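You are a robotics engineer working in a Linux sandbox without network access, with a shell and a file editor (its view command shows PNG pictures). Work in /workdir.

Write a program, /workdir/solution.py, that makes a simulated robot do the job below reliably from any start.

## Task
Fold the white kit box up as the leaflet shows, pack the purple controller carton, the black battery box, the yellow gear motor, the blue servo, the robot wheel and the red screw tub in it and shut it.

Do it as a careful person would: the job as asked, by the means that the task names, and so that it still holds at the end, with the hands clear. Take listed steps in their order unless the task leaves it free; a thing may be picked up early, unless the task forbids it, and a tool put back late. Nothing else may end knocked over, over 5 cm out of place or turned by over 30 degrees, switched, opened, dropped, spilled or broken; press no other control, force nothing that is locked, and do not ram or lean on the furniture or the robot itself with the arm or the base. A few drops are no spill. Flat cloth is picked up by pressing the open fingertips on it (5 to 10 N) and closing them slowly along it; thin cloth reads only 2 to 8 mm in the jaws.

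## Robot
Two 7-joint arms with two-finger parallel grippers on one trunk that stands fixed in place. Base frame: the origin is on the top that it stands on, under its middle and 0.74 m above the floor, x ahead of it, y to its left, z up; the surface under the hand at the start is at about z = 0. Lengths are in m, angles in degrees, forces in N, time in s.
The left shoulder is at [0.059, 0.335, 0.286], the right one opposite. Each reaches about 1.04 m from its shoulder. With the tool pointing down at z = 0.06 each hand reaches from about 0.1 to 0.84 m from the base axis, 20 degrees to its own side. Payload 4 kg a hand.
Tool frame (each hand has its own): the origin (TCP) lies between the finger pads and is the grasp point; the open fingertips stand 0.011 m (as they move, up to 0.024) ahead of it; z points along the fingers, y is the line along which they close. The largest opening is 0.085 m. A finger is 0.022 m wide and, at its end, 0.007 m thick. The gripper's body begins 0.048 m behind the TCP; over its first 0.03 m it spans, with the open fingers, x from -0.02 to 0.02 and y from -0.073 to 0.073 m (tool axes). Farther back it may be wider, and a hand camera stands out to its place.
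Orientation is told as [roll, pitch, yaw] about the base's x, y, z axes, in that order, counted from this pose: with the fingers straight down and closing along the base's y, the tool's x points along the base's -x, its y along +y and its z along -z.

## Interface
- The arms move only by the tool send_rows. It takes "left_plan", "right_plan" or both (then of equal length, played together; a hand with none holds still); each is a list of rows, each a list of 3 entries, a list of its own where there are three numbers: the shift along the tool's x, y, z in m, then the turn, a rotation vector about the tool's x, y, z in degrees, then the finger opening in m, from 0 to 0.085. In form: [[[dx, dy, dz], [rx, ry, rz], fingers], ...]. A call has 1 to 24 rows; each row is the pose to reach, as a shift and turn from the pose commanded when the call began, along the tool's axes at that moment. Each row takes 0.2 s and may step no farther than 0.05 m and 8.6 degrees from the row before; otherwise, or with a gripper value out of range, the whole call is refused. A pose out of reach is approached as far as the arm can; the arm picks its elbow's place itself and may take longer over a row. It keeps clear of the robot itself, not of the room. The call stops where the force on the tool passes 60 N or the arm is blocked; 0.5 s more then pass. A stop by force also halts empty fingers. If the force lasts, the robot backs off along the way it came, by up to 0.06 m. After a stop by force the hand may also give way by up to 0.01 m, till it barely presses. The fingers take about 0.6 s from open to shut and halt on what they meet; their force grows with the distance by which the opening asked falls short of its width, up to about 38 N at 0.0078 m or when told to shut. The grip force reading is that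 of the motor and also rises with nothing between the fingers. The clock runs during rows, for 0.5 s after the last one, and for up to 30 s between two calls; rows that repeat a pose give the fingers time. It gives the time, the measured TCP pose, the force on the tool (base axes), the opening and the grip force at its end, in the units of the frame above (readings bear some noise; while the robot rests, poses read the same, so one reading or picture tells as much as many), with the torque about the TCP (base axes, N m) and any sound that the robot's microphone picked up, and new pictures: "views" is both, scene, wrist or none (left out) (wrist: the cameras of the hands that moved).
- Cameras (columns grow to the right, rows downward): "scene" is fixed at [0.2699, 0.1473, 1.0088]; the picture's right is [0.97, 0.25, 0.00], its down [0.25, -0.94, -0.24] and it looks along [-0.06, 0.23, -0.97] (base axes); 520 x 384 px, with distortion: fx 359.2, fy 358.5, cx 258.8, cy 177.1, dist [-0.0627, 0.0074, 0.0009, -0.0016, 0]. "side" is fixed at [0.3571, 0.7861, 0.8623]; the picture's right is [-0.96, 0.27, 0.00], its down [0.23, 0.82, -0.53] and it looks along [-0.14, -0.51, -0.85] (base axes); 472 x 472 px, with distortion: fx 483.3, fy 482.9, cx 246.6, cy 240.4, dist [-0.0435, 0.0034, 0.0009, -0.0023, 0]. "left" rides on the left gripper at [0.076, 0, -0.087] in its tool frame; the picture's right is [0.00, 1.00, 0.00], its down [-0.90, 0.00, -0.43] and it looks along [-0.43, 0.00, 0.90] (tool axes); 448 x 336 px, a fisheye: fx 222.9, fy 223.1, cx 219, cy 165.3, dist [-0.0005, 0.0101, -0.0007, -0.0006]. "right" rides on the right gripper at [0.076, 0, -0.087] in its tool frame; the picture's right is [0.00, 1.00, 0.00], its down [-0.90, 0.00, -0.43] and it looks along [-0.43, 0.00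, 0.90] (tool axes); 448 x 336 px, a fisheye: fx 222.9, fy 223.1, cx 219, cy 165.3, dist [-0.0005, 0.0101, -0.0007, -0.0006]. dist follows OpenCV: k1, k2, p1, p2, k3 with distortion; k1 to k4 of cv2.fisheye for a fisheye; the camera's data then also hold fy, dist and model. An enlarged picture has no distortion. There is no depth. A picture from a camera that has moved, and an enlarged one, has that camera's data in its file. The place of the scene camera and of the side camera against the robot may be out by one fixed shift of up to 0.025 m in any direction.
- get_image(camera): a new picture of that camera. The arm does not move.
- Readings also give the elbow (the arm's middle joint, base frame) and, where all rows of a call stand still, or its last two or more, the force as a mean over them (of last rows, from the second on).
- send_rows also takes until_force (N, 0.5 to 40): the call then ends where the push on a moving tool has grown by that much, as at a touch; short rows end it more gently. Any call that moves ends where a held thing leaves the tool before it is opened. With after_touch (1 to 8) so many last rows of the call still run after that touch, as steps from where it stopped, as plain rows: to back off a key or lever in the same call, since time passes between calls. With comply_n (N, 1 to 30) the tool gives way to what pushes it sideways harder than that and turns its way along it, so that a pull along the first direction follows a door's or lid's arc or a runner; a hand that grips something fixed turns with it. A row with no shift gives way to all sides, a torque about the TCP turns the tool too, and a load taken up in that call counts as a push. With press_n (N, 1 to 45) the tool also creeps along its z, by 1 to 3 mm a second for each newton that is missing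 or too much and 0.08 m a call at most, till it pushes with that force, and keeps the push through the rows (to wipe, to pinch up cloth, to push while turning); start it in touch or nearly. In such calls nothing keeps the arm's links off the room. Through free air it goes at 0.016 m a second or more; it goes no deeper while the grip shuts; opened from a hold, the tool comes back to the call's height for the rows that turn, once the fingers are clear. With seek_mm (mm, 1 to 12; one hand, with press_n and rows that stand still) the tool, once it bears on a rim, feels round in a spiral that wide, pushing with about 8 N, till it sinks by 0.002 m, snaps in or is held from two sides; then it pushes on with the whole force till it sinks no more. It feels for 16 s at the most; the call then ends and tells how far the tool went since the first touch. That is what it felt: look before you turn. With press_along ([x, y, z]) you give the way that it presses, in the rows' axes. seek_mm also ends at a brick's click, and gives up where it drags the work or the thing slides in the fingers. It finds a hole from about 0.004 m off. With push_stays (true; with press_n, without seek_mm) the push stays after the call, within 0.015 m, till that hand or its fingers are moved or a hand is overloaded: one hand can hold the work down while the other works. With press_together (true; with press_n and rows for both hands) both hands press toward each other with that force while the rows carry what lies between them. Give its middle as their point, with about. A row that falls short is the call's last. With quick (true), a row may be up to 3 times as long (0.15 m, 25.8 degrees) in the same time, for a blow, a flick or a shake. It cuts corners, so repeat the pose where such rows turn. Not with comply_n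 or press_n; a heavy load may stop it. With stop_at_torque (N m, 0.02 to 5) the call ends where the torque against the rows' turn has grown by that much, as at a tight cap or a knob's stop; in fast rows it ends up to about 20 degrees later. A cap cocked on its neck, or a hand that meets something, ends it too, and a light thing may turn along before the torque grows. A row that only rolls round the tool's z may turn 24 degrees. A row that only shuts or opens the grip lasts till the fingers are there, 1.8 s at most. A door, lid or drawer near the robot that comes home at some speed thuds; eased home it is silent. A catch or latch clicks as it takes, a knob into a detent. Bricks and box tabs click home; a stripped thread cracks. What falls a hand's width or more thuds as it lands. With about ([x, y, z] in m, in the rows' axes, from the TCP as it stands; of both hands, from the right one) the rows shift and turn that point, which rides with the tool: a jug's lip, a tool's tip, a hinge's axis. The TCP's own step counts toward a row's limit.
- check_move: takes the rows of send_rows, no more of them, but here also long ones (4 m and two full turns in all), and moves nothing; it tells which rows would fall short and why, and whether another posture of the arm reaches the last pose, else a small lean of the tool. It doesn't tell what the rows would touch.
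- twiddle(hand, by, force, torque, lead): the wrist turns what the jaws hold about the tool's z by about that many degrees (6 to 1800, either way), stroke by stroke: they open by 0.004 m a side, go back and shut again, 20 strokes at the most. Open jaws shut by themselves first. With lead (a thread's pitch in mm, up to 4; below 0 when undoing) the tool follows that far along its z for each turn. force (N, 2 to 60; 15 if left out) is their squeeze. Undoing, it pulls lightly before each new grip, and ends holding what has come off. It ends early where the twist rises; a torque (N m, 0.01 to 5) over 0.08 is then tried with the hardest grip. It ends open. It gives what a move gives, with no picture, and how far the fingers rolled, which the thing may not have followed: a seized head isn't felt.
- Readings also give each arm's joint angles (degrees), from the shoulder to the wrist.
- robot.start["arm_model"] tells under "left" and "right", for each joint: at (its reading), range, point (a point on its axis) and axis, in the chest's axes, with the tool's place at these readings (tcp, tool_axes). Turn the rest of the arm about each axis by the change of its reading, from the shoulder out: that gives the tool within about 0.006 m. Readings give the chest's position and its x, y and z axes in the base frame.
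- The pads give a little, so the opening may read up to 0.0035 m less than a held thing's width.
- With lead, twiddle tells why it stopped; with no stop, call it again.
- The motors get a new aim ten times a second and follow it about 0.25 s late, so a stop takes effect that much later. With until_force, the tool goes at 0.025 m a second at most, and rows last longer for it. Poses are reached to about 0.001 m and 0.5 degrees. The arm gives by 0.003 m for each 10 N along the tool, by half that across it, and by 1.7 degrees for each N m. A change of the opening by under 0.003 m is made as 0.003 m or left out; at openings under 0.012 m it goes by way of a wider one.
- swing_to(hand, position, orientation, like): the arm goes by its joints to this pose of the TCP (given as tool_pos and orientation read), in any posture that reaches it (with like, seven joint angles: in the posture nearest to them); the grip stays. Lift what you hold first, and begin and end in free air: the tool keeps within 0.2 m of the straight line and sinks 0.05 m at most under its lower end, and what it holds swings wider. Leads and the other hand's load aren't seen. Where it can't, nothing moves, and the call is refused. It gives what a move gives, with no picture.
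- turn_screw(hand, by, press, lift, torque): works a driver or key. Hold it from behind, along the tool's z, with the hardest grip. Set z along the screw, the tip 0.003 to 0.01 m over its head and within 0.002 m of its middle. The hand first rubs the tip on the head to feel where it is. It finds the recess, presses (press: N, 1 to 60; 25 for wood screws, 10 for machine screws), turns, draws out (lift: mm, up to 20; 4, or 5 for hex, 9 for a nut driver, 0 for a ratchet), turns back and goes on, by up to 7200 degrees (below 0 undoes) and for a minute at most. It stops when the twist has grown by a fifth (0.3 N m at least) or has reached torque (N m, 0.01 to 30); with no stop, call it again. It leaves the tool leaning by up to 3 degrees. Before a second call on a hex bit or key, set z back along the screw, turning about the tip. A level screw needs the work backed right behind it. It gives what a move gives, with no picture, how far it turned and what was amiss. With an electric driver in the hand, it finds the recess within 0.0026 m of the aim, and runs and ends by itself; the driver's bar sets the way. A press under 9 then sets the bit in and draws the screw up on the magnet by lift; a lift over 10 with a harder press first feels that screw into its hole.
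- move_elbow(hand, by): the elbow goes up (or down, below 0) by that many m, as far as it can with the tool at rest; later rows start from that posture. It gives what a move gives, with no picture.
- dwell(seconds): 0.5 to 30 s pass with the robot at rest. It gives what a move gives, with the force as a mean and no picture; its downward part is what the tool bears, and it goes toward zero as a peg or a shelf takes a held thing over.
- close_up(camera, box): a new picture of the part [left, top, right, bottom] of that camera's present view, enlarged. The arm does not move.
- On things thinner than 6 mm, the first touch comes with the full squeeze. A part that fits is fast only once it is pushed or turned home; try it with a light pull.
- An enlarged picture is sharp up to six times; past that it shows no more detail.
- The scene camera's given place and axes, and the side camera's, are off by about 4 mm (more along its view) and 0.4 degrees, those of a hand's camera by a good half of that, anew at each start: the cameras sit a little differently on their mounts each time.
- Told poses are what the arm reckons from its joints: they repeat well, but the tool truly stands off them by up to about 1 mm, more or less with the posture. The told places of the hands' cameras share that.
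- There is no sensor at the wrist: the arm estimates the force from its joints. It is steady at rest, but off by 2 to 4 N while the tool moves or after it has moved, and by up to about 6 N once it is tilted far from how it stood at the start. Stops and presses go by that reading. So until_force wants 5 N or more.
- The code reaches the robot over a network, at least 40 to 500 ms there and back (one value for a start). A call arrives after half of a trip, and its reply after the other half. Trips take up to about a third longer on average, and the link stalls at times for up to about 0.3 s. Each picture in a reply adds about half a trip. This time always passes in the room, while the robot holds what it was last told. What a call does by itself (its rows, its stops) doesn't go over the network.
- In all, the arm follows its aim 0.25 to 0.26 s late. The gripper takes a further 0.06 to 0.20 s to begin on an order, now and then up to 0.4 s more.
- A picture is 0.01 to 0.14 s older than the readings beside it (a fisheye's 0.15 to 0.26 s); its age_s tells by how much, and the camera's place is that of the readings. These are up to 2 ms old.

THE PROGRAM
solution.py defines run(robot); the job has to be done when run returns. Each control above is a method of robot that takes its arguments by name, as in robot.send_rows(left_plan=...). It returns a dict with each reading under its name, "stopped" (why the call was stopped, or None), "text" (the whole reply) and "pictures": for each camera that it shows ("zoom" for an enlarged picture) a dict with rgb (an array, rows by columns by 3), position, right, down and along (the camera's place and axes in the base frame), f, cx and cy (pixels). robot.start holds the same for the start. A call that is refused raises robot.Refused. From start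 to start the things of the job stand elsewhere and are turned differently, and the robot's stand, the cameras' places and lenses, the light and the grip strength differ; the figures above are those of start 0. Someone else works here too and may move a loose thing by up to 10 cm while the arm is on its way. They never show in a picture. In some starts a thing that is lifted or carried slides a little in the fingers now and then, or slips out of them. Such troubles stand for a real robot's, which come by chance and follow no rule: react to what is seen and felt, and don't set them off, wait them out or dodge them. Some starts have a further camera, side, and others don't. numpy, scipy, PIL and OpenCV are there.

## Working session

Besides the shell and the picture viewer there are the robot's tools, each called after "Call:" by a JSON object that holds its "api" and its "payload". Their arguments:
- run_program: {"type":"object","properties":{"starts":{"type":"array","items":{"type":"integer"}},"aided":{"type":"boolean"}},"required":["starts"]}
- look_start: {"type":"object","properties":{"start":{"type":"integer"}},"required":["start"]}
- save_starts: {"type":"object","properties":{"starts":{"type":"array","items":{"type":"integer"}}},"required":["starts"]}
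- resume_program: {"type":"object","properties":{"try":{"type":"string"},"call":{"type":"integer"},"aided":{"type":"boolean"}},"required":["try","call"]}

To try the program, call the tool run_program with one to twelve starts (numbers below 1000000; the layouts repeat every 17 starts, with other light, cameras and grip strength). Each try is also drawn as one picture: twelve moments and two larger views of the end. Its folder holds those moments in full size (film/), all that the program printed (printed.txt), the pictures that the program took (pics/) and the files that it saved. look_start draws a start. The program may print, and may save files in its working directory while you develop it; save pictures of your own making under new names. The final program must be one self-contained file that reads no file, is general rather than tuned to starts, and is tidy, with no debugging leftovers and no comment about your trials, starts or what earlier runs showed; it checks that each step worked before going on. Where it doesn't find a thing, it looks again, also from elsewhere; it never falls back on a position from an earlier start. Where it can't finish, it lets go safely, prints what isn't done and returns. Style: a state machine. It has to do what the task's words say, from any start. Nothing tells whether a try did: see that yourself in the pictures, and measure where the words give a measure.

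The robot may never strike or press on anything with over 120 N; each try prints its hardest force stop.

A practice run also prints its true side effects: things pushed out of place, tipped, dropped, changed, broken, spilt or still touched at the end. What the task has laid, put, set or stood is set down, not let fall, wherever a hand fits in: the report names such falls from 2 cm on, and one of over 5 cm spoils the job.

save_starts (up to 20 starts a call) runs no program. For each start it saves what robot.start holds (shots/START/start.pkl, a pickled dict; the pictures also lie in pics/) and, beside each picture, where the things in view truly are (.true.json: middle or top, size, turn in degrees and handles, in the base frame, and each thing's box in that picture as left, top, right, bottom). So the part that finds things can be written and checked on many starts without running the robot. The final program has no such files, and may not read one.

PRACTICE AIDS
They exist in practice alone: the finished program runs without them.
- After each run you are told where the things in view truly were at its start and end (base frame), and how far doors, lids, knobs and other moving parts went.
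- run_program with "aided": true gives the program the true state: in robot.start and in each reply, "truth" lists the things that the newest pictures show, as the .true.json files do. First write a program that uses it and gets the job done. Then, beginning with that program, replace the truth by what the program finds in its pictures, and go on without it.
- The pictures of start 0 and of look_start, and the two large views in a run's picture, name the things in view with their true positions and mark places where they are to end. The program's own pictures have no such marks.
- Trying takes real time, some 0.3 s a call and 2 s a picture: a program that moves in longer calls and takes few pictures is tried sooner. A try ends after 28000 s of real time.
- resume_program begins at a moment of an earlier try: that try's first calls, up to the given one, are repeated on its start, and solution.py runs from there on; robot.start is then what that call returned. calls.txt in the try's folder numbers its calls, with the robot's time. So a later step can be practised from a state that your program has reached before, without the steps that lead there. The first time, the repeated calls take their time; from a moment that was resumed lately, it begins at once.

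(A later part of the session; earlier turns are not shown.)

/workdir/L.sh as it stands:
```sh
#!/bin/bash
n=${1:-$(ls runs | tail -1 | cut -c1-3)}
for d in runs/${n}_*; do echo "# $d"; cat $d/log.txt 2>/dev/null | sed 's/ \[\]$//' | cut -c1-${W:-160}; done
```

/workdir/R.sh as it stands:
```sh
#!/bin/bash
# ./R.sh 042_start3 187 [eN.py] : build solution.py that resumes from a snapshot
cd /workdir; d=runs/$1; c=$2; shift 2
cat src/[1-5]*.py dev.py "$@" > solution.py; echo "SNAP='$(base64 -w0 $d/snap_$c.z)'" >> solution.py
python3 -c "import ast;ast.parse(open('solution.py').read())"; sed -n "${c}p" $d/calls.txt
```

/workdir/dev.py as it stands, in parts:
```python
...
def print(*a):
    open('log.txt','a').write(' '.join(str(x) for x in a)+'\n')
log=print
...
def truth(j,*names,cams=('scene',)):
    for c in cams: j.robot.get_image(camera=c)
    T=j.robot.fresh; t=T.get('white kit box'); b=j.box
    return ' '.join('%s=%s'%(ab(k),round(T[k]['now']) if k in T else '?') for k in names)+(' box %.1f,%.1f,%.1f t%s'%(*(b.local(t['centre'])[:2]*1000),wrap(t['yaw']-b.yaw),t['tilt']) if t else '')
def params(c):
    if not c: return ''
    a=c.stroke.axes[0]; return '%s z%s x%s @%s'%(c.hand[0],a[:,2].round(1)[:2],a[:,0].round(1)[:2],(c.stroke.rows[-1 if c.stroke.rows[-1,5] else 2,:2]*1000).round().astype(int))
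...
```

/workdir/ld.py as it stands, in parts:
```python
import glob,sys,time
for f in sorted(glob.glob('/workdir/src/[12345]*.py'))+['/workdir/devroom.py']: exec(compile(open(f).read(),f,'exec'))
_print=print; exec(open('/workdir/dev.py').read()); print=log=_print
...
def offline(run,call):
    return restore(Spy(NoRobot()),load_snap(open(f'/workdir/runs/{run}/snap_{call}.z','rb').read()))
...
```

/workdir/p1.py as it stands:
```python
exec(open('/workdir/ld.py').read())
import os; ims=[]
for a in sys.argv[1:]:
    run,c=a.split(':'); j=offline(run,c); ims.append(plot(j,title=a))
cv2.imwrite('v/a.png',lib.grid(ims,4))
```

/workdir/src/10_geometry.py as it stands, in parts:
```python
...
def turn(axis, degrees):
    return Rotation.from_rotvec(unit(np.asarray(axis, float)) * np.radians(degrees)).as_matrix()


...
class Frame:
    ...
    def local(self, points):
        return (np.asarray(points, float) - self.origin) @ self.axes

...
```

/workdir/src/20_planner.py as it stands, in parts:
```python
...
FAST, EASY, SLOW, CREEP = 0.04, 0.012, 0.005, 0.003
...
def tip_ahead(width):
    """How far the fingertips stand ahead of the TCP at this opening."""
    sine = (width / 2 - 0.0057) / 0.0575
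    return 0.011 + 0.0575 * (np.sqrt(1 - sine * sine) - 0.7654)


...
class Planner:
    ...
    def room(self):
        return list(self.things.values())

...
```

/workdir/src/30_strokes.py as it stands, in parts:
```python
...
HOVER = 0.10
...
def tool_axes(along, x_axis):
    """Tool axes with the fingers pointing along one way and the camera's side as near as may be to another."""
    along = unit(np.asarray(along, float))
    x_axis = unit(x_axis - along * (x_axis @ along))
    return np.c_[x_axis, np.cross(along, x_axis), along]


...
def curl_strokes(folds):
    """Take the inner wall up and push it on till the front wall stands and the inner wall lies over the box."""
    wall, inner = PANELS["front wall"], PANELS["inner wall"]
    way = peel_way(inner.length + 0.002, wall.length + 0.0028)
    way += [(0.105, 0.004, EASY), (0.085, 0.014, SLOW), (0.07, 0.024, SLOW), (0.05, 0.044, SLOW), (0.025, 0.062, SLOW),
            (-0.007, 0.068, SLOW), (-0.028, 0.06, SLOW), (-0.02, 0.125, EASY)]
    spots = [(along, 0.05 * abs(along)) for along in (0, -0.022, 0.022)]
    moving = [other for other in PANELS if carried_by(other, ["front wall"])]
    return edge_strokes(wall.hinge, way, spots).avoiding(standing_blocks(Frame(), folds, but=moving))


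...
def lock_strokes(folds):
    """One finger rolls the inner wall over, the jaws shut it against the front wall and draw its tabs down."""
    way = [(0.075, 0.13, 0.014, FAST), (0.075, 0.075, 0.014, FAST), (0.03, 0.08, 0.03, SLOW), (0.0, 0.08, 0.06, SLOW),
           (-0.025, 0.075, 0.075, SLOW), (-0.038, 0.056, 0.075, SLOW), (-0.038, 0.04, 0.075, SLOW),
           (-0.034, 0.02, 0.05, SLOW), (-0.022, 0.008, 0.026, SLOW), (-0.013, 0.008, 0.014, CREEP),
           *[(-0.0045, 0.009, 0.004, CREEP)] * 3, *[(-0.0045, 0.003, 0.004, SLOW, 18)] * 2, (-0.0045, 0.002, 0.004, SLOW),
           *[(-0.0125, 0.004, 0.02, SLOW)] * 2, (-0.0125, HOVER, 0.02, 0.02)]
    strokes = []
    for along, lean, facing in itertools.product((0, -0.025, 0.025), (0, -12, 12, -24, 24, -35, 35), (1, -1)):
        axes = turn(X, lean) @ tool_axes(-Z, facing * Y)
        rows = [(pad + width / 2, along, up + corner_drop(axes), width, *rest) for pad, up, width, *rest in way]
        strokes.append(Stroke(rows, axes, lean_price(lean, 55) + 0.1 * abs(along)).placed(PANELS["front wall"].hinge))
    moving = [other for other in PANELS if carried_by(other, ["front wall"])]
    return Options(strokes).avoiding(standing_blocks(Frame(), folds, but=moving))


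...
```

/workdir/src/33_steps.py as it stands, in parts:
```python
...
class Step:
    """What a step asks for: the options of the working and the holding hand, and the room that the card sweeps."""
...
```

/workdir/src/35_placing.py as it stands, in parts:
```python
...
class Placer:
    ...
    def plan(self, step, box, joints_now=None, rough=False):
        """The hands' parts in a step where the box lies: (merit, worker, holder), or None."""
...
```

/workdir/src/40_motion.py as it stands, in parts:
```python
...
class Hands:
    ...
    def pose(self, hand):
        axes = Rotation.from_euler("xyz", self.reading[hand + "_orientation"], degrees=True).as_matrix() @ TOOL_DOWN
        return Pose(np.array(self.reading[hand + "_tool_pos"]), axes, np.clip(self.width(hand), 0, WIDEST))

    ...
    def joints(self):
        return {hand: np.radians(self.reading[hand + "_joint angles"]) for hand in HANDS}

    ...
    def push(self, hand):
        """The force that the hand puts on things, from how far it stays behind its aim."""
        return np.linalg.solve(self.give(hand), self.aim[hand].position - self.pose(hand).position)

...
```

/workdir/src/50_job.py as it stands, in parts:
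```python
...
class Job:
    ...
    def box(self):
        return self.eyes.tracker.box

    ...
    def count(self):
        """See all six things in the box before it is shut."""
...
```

View /workdir/v/a.png

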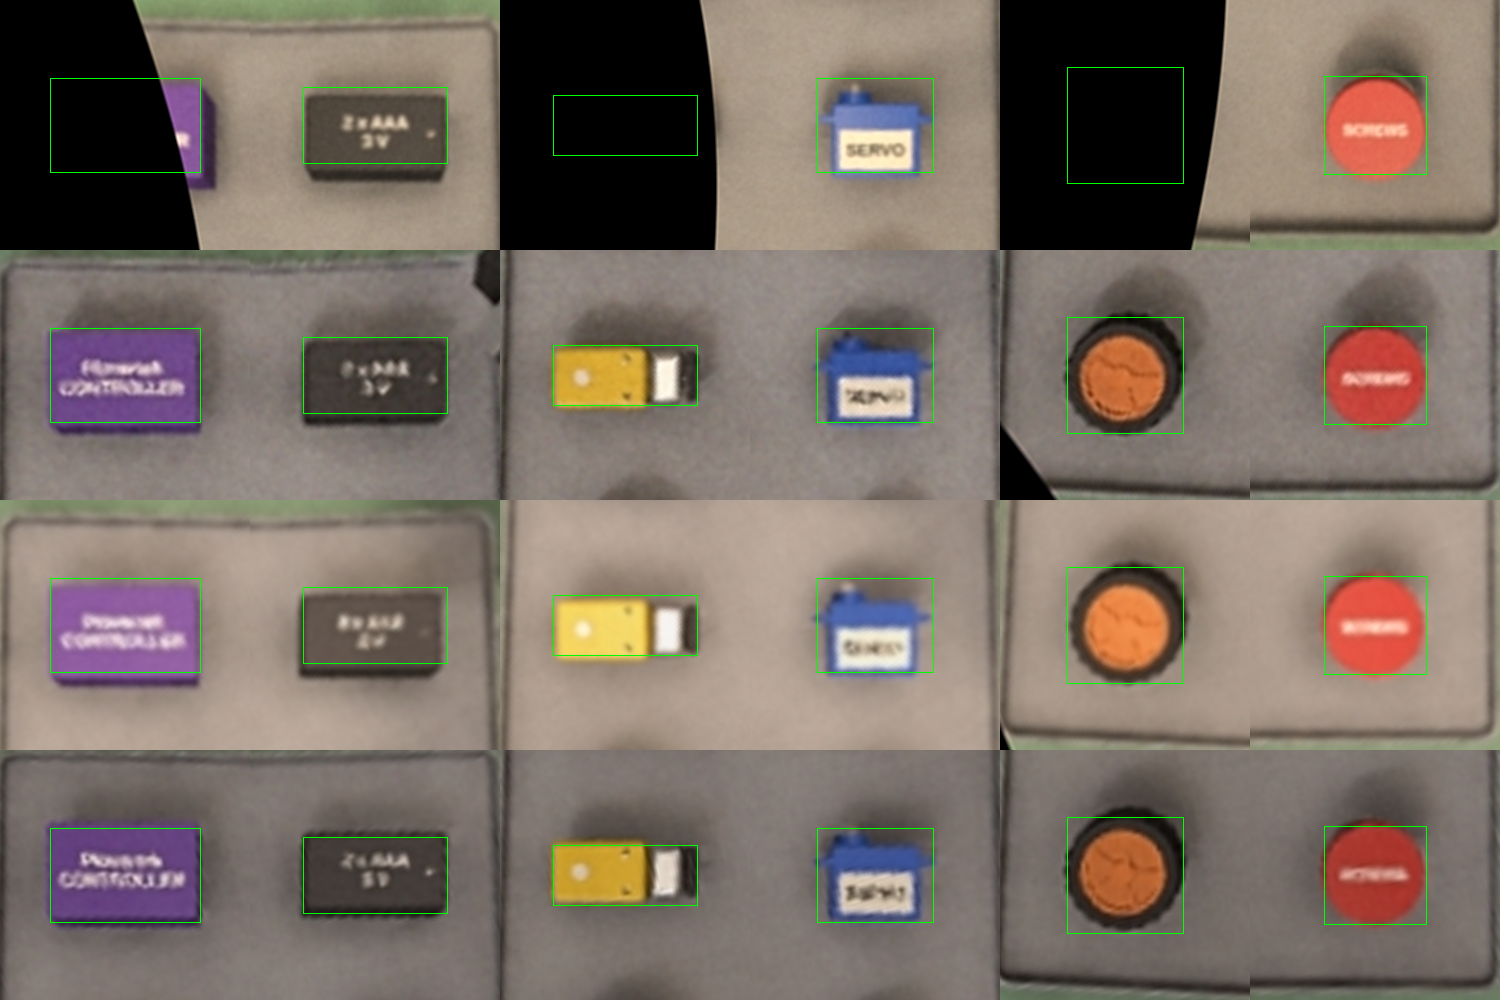

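```bash
cd /workdir && grep -A9 -E "FOLD front wall" runs/042_start24/log.txt | cut -c1-200; grep -hE "^FOLD|   ->" runs/042_*/log.txt | grep -A1 -E "FOLD (front|inner) wall" | grep -B1 -e "->" | grep -v "^--" | paste - - | sed -E 's/t=[0-9]+ call=//; s/votes.*//; s/\s+/ /g' | cut -c1-200; grep -A7 "FOLD front wall t=.* call=205" runs/042_start29/log.txt | cut -c1-200
```

```text
FOLD front wall t=310 call=157 m17 r z[0. 0.] x[0. 1.] @[   0 -207] | l z[-0.5 -0.5] x[-0.7  0.7] @[-30  50]
     rilesc seen box 207,198,-16 d0.6 err -0.6,0.1,0.3 
     ri seen box 207,198,-16 d1.0 err 0.4,0.4,0.4 
CHECK front wall t=341 call=169 
     leriscsi seen box 209,203,-16 d0.7 err -0.7,0.2,-0.1 wt=27/9 iw=10/31
   -> OK fw=41/40 wt=27/9 iw=10/31 pinch 0.0 moved 5,1  votes [-6561 -5111 -3483 -5628     0]
FOLD inner wall t=341 call=173 m17 r z[-0.2  0. ] x[1. 0.] @[   0 -120] | l z[-0.5 -0.5] x[-0.7  0.7] @[-30  50]
     rilesc seen box 209,203,-16 d0.6 err -0.6,-0.1,-0.1 wt=35/9 iw=4/31
     ri seen box 209,203,-16 d1.0 err -0.3,0.1,-0.0 wt=39/9 iw=2/31
CHECK inner wall t=371 call=184 
FOLD front wall 157 m17 r z[0. 0.] x[0. 1.] @[ 0 -207] | l z[-0.5 -0.5] x[-0.7 0.7] @[-30 50] -> OK fw=41/40 wt=27/9 iw=10/31 pinch 0.0 moved 5,1 
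FOLD inner wall 173 m17 r z[-0.2 0. ] x[1. 0.] @[ 0 -120] | l z[-0.5 -0.5] x[-0.7 0.7] @[-30 50] -> FAILED fw=50/? wt=50/? iw=48/? pinch 0.0141 moved 0,0 
FOLD inner wall 189 m20 r z[0. 0.] x[1. 0.] @[ 0 -120] | l z[-0.5 -0.5] x[-0.7 0.7] @[-30 50] -> FAILED fw=48/? wt=30/? iw=11/? pinch 0.0141 moved 246,-108 bw:0>90 ls:85>49 rs:88>7 
FOLD inner wall 250 m12 l z[-0.2 0. ] x[-1. 0.] @[ 0 -120] | r z[-0.4 -0.4] x[0.6 0.6] @[-30 50] -> FAILED fw=38/? wt=58/? iw=44/? pinch 0.0141 moved 7,4 bw:30>38 ld:17>8 
FOLD inner wall 273 m12 l z[-0.2 0. ] x[-1. 0.] @[ -25 -120] | r z[-0.4 -0.4] x[0.6 0.6] @[-30 50] -> FAILED fw=25/? wt=50/? iw=55/? pinch 0.0137 moved 0,1 
FOLD inner wall 290 m13 l z[0. 0.] x[-1. 0.] @[ 0 -120] | r z[-0.4 -0.4] x[0.6 0.6] @[-30 50] -> FAILED fw=19/? wt=46/? iw=59/? pinch 0.0144 moved 3,2 
FOLD front wall 153 m15 r z[0. 0.] x[ 0. -1.] @[ 0 -207] | l z[-0.4 -0.4] x[ 0.7 -0.7] @[-30 50] -> OK fw=38/35 wt=28/20 iw=6/19 pinch 0.0 moved 9,1 
FOLD inner wall 170 m20 r z[0. 0.] x[1. 0.] @[ 0 -120] | l z[-0.4 -0.4] x[ 0.7 -0.7] @[-30 50] -> OK fw=91/90 wt=88/86 iw=97/93 pinch 0.014 moved 1,0 
FOLD front wall 205 m15 l z[-0.4 0. ] x[ 0. -1.] @[ 0 -207] | r z[-0.2 -0.2] x[-0.7 0.7] @[-30 50] -> FAILED fw=26/? wt=39/? iw=19/? pinch 0.0 moved 3,1 
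FOLD front wall 222 m16 l z[-0.4 0. ] x[ 0. -1.] @[ 0 -207] | r z[-0.2 -0.2] x[-0.7 0.7] @[-30 50] -> OK fw=42/45 wt=37/27 iw=4/8 pinch 0.0 moved 0,0 
FOLD inner wall 237 m14 l z[-0.2 0. ] x[1. 0.] @[ 0 -120] | r z[-0.4 -0.4] x[-0.7 0.7] @[-30 50] -> OK fw=91/90 wt=72/88 iw=95/91 pinch 0.014 moved 0,0 
FOLD front wall t=396 call=205 m15 l z[-0.4  0. ] x[ 0. -1.] @[   0 -207] | r z[-0.2 -0.2] x[-0.7  0.7] @[-30  50]
     lerisc seen box -288,-128,-159 d0.6 err -0.4,0.6,-0.3 
     le seen box -288,-128,-159 d1.2 err -0.2,0.7,-0.3 
CHECK front wall t=423 call=217 
     leriscsi seen box -288,-130,-158 d0.8 err -0.1,-0.8,-0.5 fw=26/40 wt=39/27 iw=19/8
   -> FAILED fw=26/? wt=39/? iw=19/? pinch 0.0 moved 3,1  votes [-11217 -11377 -10713  -4689      0]
FOLD front wall t=426 call=222 m16 l z[-0.4  0. ] x[ 0. -1.] @[   0 -207] | r z[-0.2 -0.2] x[-0.7  0.7] @[-30  50]
     lerisc seen box -288,-130,-158 d0.7 err -0.0,-0.6,-0.6 fw=27/40 wt=39/27 iw=19/8
```

```bash
cd /workdir && cat >> dev.py <<'E'
def trace(j,names,skip=0,cams=None):
    f=j.hands.follow
    def follow(ways,**k):
        (h,way),*more=ways.items()
        if more or len(way)<6 or not j.unchecked: return f(ways,**k)
        if skip: f({h:way[:skip]},**k)
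        for i,p in list(enumerate(way))[skip:]:
            f({h:[p]},**k); q=j.hands.pose(h); tip=j.box.local(q.position+tip_ahead(q.width)*q.axes[:,2])
            log('  %2d tip %s w%.1f F%s'%(i,(tip*1000).round().astype(int),q.width*1000,(j.hands.push(h)@j.box.axes).round().astype(int)),truth(j,*names,cams=cams or (h,)))
        return True
    j.hands.follow=follow
E
cat > e22.py <<'E'
def dev_hook(j):
    trace(j,['front wall','wall top','inner wall','left side','right side','left front ear','right front ear'],skip=9)
    f=j.check
    def check():
        n=j.unchecked; r=f()
        if n=='inner wall': raise Enough
        return r
    j.check=check
E
sed -i "s/        if skip: f({h:way\[:skip\]},\*\*k)/        skip=skips.get(j.unchecked,0)\n        if skip: f({h:way[:skip]},**k)/; s/def trace(j,names,skip=0,cams=None)/def trace(j,names,skips={},cams=None)/" dev.py; sed -i "s/skip=9/skips={'front wall':11,'inner wall':1}/" e22.py; ./R.sh 042_start24 157 e22.py
```

```text
157 311.9 s get_image
```

Call:
{"api": "resume_program", "payload": {"try": "042_start24", "call": 157, "aided": true}}

```text
start 24: the program ran to its end; ended at 407 s after 82 calls; force stops 0; side effects: none; picture: runs/045_start24/film.png
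truly, at the start (base frame, m): white kit box middle [0.288, 0.365, 0.001], turned 143.0 degrees; purple controller carton middle [0.616, 0.633, 0.013], turned -127.0 degrees; white kit box inside top [0.288, 0.365, 0.002], turned 143.0 degrees; black battery box middle [0.562, 0.563, 0.013], turned -130.0 degrees; yellow gear motor middle [0.555, 0.679, 0.014], turned -126.0 degrees; blue servo middle [0.503, 0.608, 0.012], turned -129.0 degrees; robot wheel middle [0.495, 0.726, 0.013], turned -125.0 degrees; red screw tub middle [0.441, 0.656, 0.014], turned -128.0 degrees; goods tray middle [0.528, 0.645, 0.005], turned -128.0 degrees; box leaflet middle [0.524, 0.168, 0.133], turned -137.0 degrees; white kit box inner wall middle [0.384, 0.492, 0.001], turned to -0.0 degrees (shut 90.0, open 0.0); white kit box wall top middle [0.367, 0.469, 0.001], turned to -0.0 degrees (shut 90.0, open 0.0); white kit box front wall middle [0.35, 0.446, 0.001], turned to -0.0 degrees (shut 90.0, open 0.0); white kit box left lid wing middle [0.26, 0.133, 0.001], turned to 0.0 degrees (shut 90.0, open 0.0); white kit box right front ear middle [0.248, 0.523, 0.001], turned to -0.0 degrees (shut 90.0, open 0.0); white kit box left back ear middle [0.329, 0.208, 0.001], turned to 0.0 degrees (shut 90.0, open 0.0)
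truly, at the end (base frame, m): white kit box middle [0.209, 0.204, 0.001], turned -16.0 degrees; purple controller carton middle [0.616, 0.633, 0.013], turned -127.0 degrees; white kit box inside top [0.209, 0.205, 0.002], turned -16.0 degrees; black battery box middle [0.562, 0.563, 0.013], turned -130.0 degrees; yellow gear motor middle [0.555, 0.679, 0.014], turned -126.0 degrees; blue servo middle [0.503, 0.608, 0.012], turned -129.0 degrees; robot wheel middle [0.495, 0.726, 0.013], turned -125.0 degrees; red screw tub middle [0.441, 0.656, 0.014], turned -128.0 degrees; white kit box inner wall middle [0.186, 0.123, 0.058], turned to 73.9 degrees (shut 90.0, open 0.0); white kit box wall top middle [0.179, 0.1, 0.045], turned to 31.0 degrees (shut 90.0, open 0.0); white kit box front wall middle [0.184, 0.116, 0.022], turned to 51.8 degrees (shut 90.0, open 0.0); white kit box right back ear middle [0.3, 0.252, 0.028], turned to 91.3 degrees (shut 90.0, open 0.0); white kit box back wall middle [0.237, 0.301, 0.001], turned to 0.1 degrees (shut 90.0, open 0.0); white kit box right front ear middle [0.259, 0.114, 0.028], turned to 89.0 degrees (shut 90.0, open 0.0); white kit box left back ear middle [0.157, 0.292, 0.029], turned to 93.5 degrees (shut 90.0, open 0.0); white kit box left front ear middle [0.118, 0.154, 0.029], turned to 88.5 degrees (shut 90.0, open 0.0)
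truly, parts that move: white kit box inner wall turns from 90 (shut) to 0 (open) degrees: -0 at the start, -0.1 to 126.9 on the way, 73.9 at the end; white kit box wall top turns from 90 (shut) to 0 (open) degrees: -0 at the start, -0.1 to 55.8 on the way, 31 at the end; white kit box front wall turns from 90 (shut) to 0 (open) degrees: -0 at the start, -0.2 to 90.6 on the way, 51.8 at the end; white kit box left lid wing turns from 90 (shut) to 0 (open) degrees: 0 at the start, 0 to 0 on the way, 0 at the end; white kit box right front ear turns from 90 (shut) to 0 (open) degrees: -0 at the start, -75.7 to 172 on the way, 89 at the end; white kit box left back ear turns from 90 (shut) to 0 (open) degrees: 0 at the start, -59.9 to 172 on the way, 93.5 at the end; white kit box back wall turns from 90 (shut) to 0 (open) degrees: -0 at the start, -0.2 to 0.9 on the way, 0.1 at the end; white kit box left side turns from 90 (shut) to 0 (open) degrees: 0 at the start, 0 to 160.3 on the way, 85.6 at the end
```

```bash
cd /workdir; W=170 ./L.sh
```

```text
# runs/045_start24
FOLD front wall t=311 call=157 m17 r z[0. 0.] x[0. 1.] @[   0 -207] | l z[-0.5 -0.5] x[-0.7  0.7] @[-30  50]
     rilesc seen box 207,198,-16 d0.6 err -0.7,0.1,0.3 
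     ri seen box 207,198,-16 d1.0 err -0.1,1.4,0.4 
  11 tip [   0 -193    3] w0.0 F[0 3 1] fw=0 wt=4 iw=12 ls=85 rs=88 lfe=? rfe=? box 0.8,-0.1,0.6 t0
  12 tip [   1 -184   14] w0.0 F[-2 21 -9] fw=0 wt=6 iw=25 ls=85 rs=88 lfe=? rfe=? box 0.6,4.0,0.6 t0
  13 tip [   1 -156   24] w0.0 F[-1  0  0] fw=2 wt=19 iw=47 ls=85 rs=? lfe=93 rfe=? box 0.7,7.1,0.6 t0
  14 tip [   0 -136   44] w0.0 F[1 0 0] fw=19 wt=19 iw=49 ls=85 rs=? lfe=93 rfe=? box 1.0,6.2,0.6 t0
  15 tip [   0 -111   62] w0.0 F[1 0 0] fw=43 wt=20 iw=53 ls=85 rs=? lfe=93 rfe=? box 1.0,6.2,0.6 t0
  16 tip [  0 -78  69] w0.0 F[ 0 -1 -2] fw=71 wt=20 iw=56 ls=? rs=? lfe=93 rfe=95 box 1.0,6.2,0.6 t0
  17 tip [  0 -56  62] w0.0 F[ 0 -2 -2] fw=89 wt=21 iw=65 ls=? rs=? lfe=93 rfe=95 box 1.0,6.2,0.6 t0
  18 tip [  1 -65 125] w0.0 F[-1 -1  0] fw=43 wt=9 iw=32 ls=85 rs=88 lfe=? rfe=? box 1.0,6.2,0.6 t0
CHECK front wall t=352 call=184 
     leriscsi seen box 209,203,-15 d0.8 err -0.8,0.6,0.1 wt=28/9 iw=12/32
   -> OK fw=43/43 wt=28/9 iw=12/32 pinch 0.0 moved 0,0  votes [-7036 -5732 -4647 -5778     0]
FOLD inner wall t=352 call=188 m18 r z[-0.2  0. ] x[1. 0.] @[   0 -120] | l z[-0.5 -0.5] x[-0.7  0.7] @[-30  50]
     rilesc seen box 209,203,-15 d0.6 err -0.6,0.8,0.0 wt=28/9 iw=12/32
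     ri seen box 210,204,-15 d1.0 err -0.3,1.2,0.1 wt=29/9 iw=11/32
   1 tip [   0 -157   77] w14.1 F[0 0 0] fw=43 wt=9 iw=32 ls=85 rs=? lfe=? rfe=95 box 0.3,-1.2,-0.1 t0
   2 tip [   0 -120   82] w30.8 F[0 1 0] fw=61 wt=10 iw=36 ls=85 rs=? lfe=? rfe=95 box 0.3,-1.2,-0.1 t0
   3 tip [   0 -105   82] w60.0 F[0 1 0] fw=77 wt=12 iw=42 ls=85 rs=? lfe=? rfe=95 box 0.1,-0.3,-0.1 t0
   4 tip [  0 -88  77] w75.2 F[1 1 0] fw=91 wt=14 iw=47 ls=? rs=? lfe=93 rfe=95 box 0.1,-0.3,-0.1 t0
   5 tip [  0 -75  59] w75.6 F[ 0  2 -2] fw=91 wt=22 iw=70 ls=? rs=? lfe=93 rfe=95 box -0.9,-0.5,-0.1 t0
   6 tip [  0 -75  42] w75.6 F[0 0 0] fw=91 wt=20 iw=97 ls=? rs=? lfe=93 rfe=95 box -0.9,-0.5,-0.1 t0
   7 tip [ -1 -66  23] w50.2 F[ 1  1 -1] fw=90 wt=21 iw=119 ls=? rs=? lfe=90 rfe=91 box -0.9,-0.5,-0.1 t0
   8 tip [  0 -65  11] w25.8 F[ 0 -1  0] fw=90 wt=36 iw=122 ls=? rs=? lfe=90 rfe=90 box -0.9,-0.5,-0.1 t0
   9 tip [ -1 -69   9] w13.7 F[1 0 1] fw=90 wt=43 iw=127 ls=? rs=? lfe=90 rfe=90 box -0.9,-0.5,-0.1 t0
  10 tip [ -1 -73  11] w6.5 F[1 1 0] fw=90 wt=54 iw=126 ls=? rs=? lfe=90 rfe=90 box -0.9,-0.5,-0.1 t1
  11 tip [ -1 -73  11] w6.5 F[1 1 0] fw=90 wt=54 iw=125 ls=? rs=? lfe=90 rfe=90 box -0.9,-0.5,-0.1 t1
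  12 tip [ -1 -73  11] w6.5 F[1 1 0] fw=90 wt=54 iw=125 ls=? rs=? lfe=90 rfe=90 box -0.9,-0.5,-0.1 t1
  13 tip [  0 -73   6] w6.5 F[  1   2 -21] fw=90 wt=55 iw=124 ls=? rs=? lfe=90 rfe=90 box -0.9,-0.5,-0.1 t0
  14 tip [ -1 -73   5] w6.5 F[  1   2 -18] fw=90 wt=56 iw=124 ls=? rs=? lfe=90 rfe=90 box -0.9,-0.5,-0.1 t0
  15 tip [ -1 -73   5] w6.5 F[ 1  2 -2] fw=90 wt=56 iw=124 ls=? rs=? lfe=90 rfe=90 box -0.9,-0.5,-0.1 t0
  16 tip [ -1 -73   5] w20.1 F[1 1 1] fw=90 wt=48 iw=123 ls=? rs=? lfe=90 rfe=90 box -0.9,-0.5,-0.1 t0
  17 tip [ -1 -73   5] w19.8 F[1 1 1] fw=90 wt=48 iw=123 ls=? rs=? lfe=90 rfe=90 box -0.9,-0.5,-0.1 t0
  18 tip [  0 -73 102] w19.8 F[0 1 0] fw=52 wt=31 iw=74 ls=86 rs=? lfe=? rfe=89 box -0.6,-1.5,-0.1 t0
CHECK inner wall t=403 call=234 
     leriscsi seen box 208,203,-15 d0.7 err -0.0,-0.5,0.0 wt=50/31 iw=49/74
   -> FAILED fw=51/? wt=50/? iw=49/? pinch 0.0141 moved 0,0  votes [-8811     0 -1904 -7811]
ENOUGH
```

```bash
cd /workdir
python3 - <<'P'
def sub(p,a,b,n=1):
    p='/workdir/src/'+p; s=open(p).read(); assert s.count(a)>=1,(p,a); open(p,'w').write(s.replace(a,b))
sub('30_strokes.py','''    way += [(0.105, 0.004, EASY), (0.085, 0.014, SLOW), (0.07, 0.024, SLOW), (0.05, 0.044, SLOW), (0.025, 0.062, SLOW),
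            (-0.007, 0.068, SLOW), (-0.028, 0.06, SLOW), (-0.02, 0.125, EASY)]''','''    way += [(0.11, 0.002, EASY), (0.105, 0.007, SLOW), (0.098, 0.02, SLOW), (0.085, 0.028, SLOW), (0.07, 0.033, SLOW),
            (0.05, 0.045, SLOW), (0.025, 0.062, SLOW), (-0.007, 0.068, SLOW), (-0.028, 0.06, SLOW), (-0.02, 0.125, EASY)]''')
sub('30_strokes.py','''           (-0.034, 0.02, 0.05, SLOW), (-0.022, 0.008, 0.026, SLOW), (-0.013, 0.008, 0.014, CREEP),
           *[(-0.0045, 0.009, 0.004, CREEP)] * 3, *[(-0.0045, 0.003, 0.004, SLOW, 18)] * 2, (-0.0045, 0.002, 0.004, SLOW),
           *[(-0.0125, 0.004, 0.02, SLOW)] * 2, (-0.0125, HOVER, 0.02, 0.02)]''','''           (-0.034, 0.022, 0.05, SLOW), (-0.022, 0.016, 0.026, SLOW), (-0.013, 0.015, 0.014, CREEP),
           *[(-0.0045, 0.015, 0.005, CREEP)] * 3, (-0.0045, 0.008, 0.005, CREEP), *[(-0.0045, 0.007, 0.005, SLOW, 15)] * 2, *[(-0.0045, 0.007, 0.005, SLOW, 30)] * 2, (-0.0045, 0.007, 0.005, SLOW),
           *[(-0.0125, 0.008, 0.02, SLOW)] * 2, (-0.0125, HOVER, 0.02, 0.02)]''')
sub('30_strokes.py','itertools.product((0, -0.025, 0.025), (0, -12, 12, -24, 24, -35, 35), (1, -1)):\n        axes = turn(X, lean) @ tool_axes(-Z, facing * Y)','itertools.product((0, -0.03, 0.03, -0.06, 0.06), (-42, 42), (1, -1)):\n        axes = turn(X, lean) @ tool_axes(-Z, facing * Y)')
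P
cat >> e22.py <<'E'
GOOD_MERIT=0.002
E
./R.sh 042_start24 157 e22.py; python3 - <<'P'
exec(open('/workdir/ld.py').read())
j=offline('042_start24',173); st=Step('inner wall',j.folds); print(st.work.room.round(3)); p=j.placer.plan(st,j.box,j.hands.joints()); print(p and (p[0],params(p[1]),params(p[2])))
P
```

```text
157 311.9 s get_image
[ 0.016  0.016  0.019  0.019 -0.001  0.02   0.008  0.008  0.005  0.005  0.018 -0.004 -0.006  0.008  0.005  0.005  0.003  0.003  0.005 -0.007]
(np.float64(0.006875127217197052), 'r z[0.7 0. ] x[-0.7  0. ] @[   0 -120]', 'l z[-0.3  0. ] x[0. 1.] @[30 50]')
```

```bash
cd /workdir && ls && wc -l src/*.py
```

```text
C.sh
F.sh
L.sh
R.sh
base.py
dev.py
devmodel.py
devroom.py
e1.py
e10.py
e11.py
e12.py
e13.py
e14.py
e15.py
e16.py
e17.py
e18.py
e19.py
e2.py
e20.py
e21.py
e22.py
e2b.py
e3.py
e4.py
e5.py
e6.py
e7.py
e8.py
e9.py
geo0.py
ld.py
lib.py
mk.sh
mos.py
o1.txt
o2.txt
p1.py
pics
runs
s1.py
s2.py
s3.py
s4.py
sheet.py
shots
solution.py
src
src_bak1
src_bak2
start0
t1.py
t2.py
t3.py
t4.py
t5.py
t6.py
top.py
v
v1.py
v2.py
v3.py
v4.py
   195 src/10_geometry.py
   377 src/20_planner.py
   259 src/30_strokes.py
    78 src/33_steps.py
   157 src/35_placing.py
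   243 src/37_pictures.py
   145 src/38_tracking.py
   185 src/39_room.py
   158 src/40_motion.py
   373 src/50_job.py
  2170 total
```

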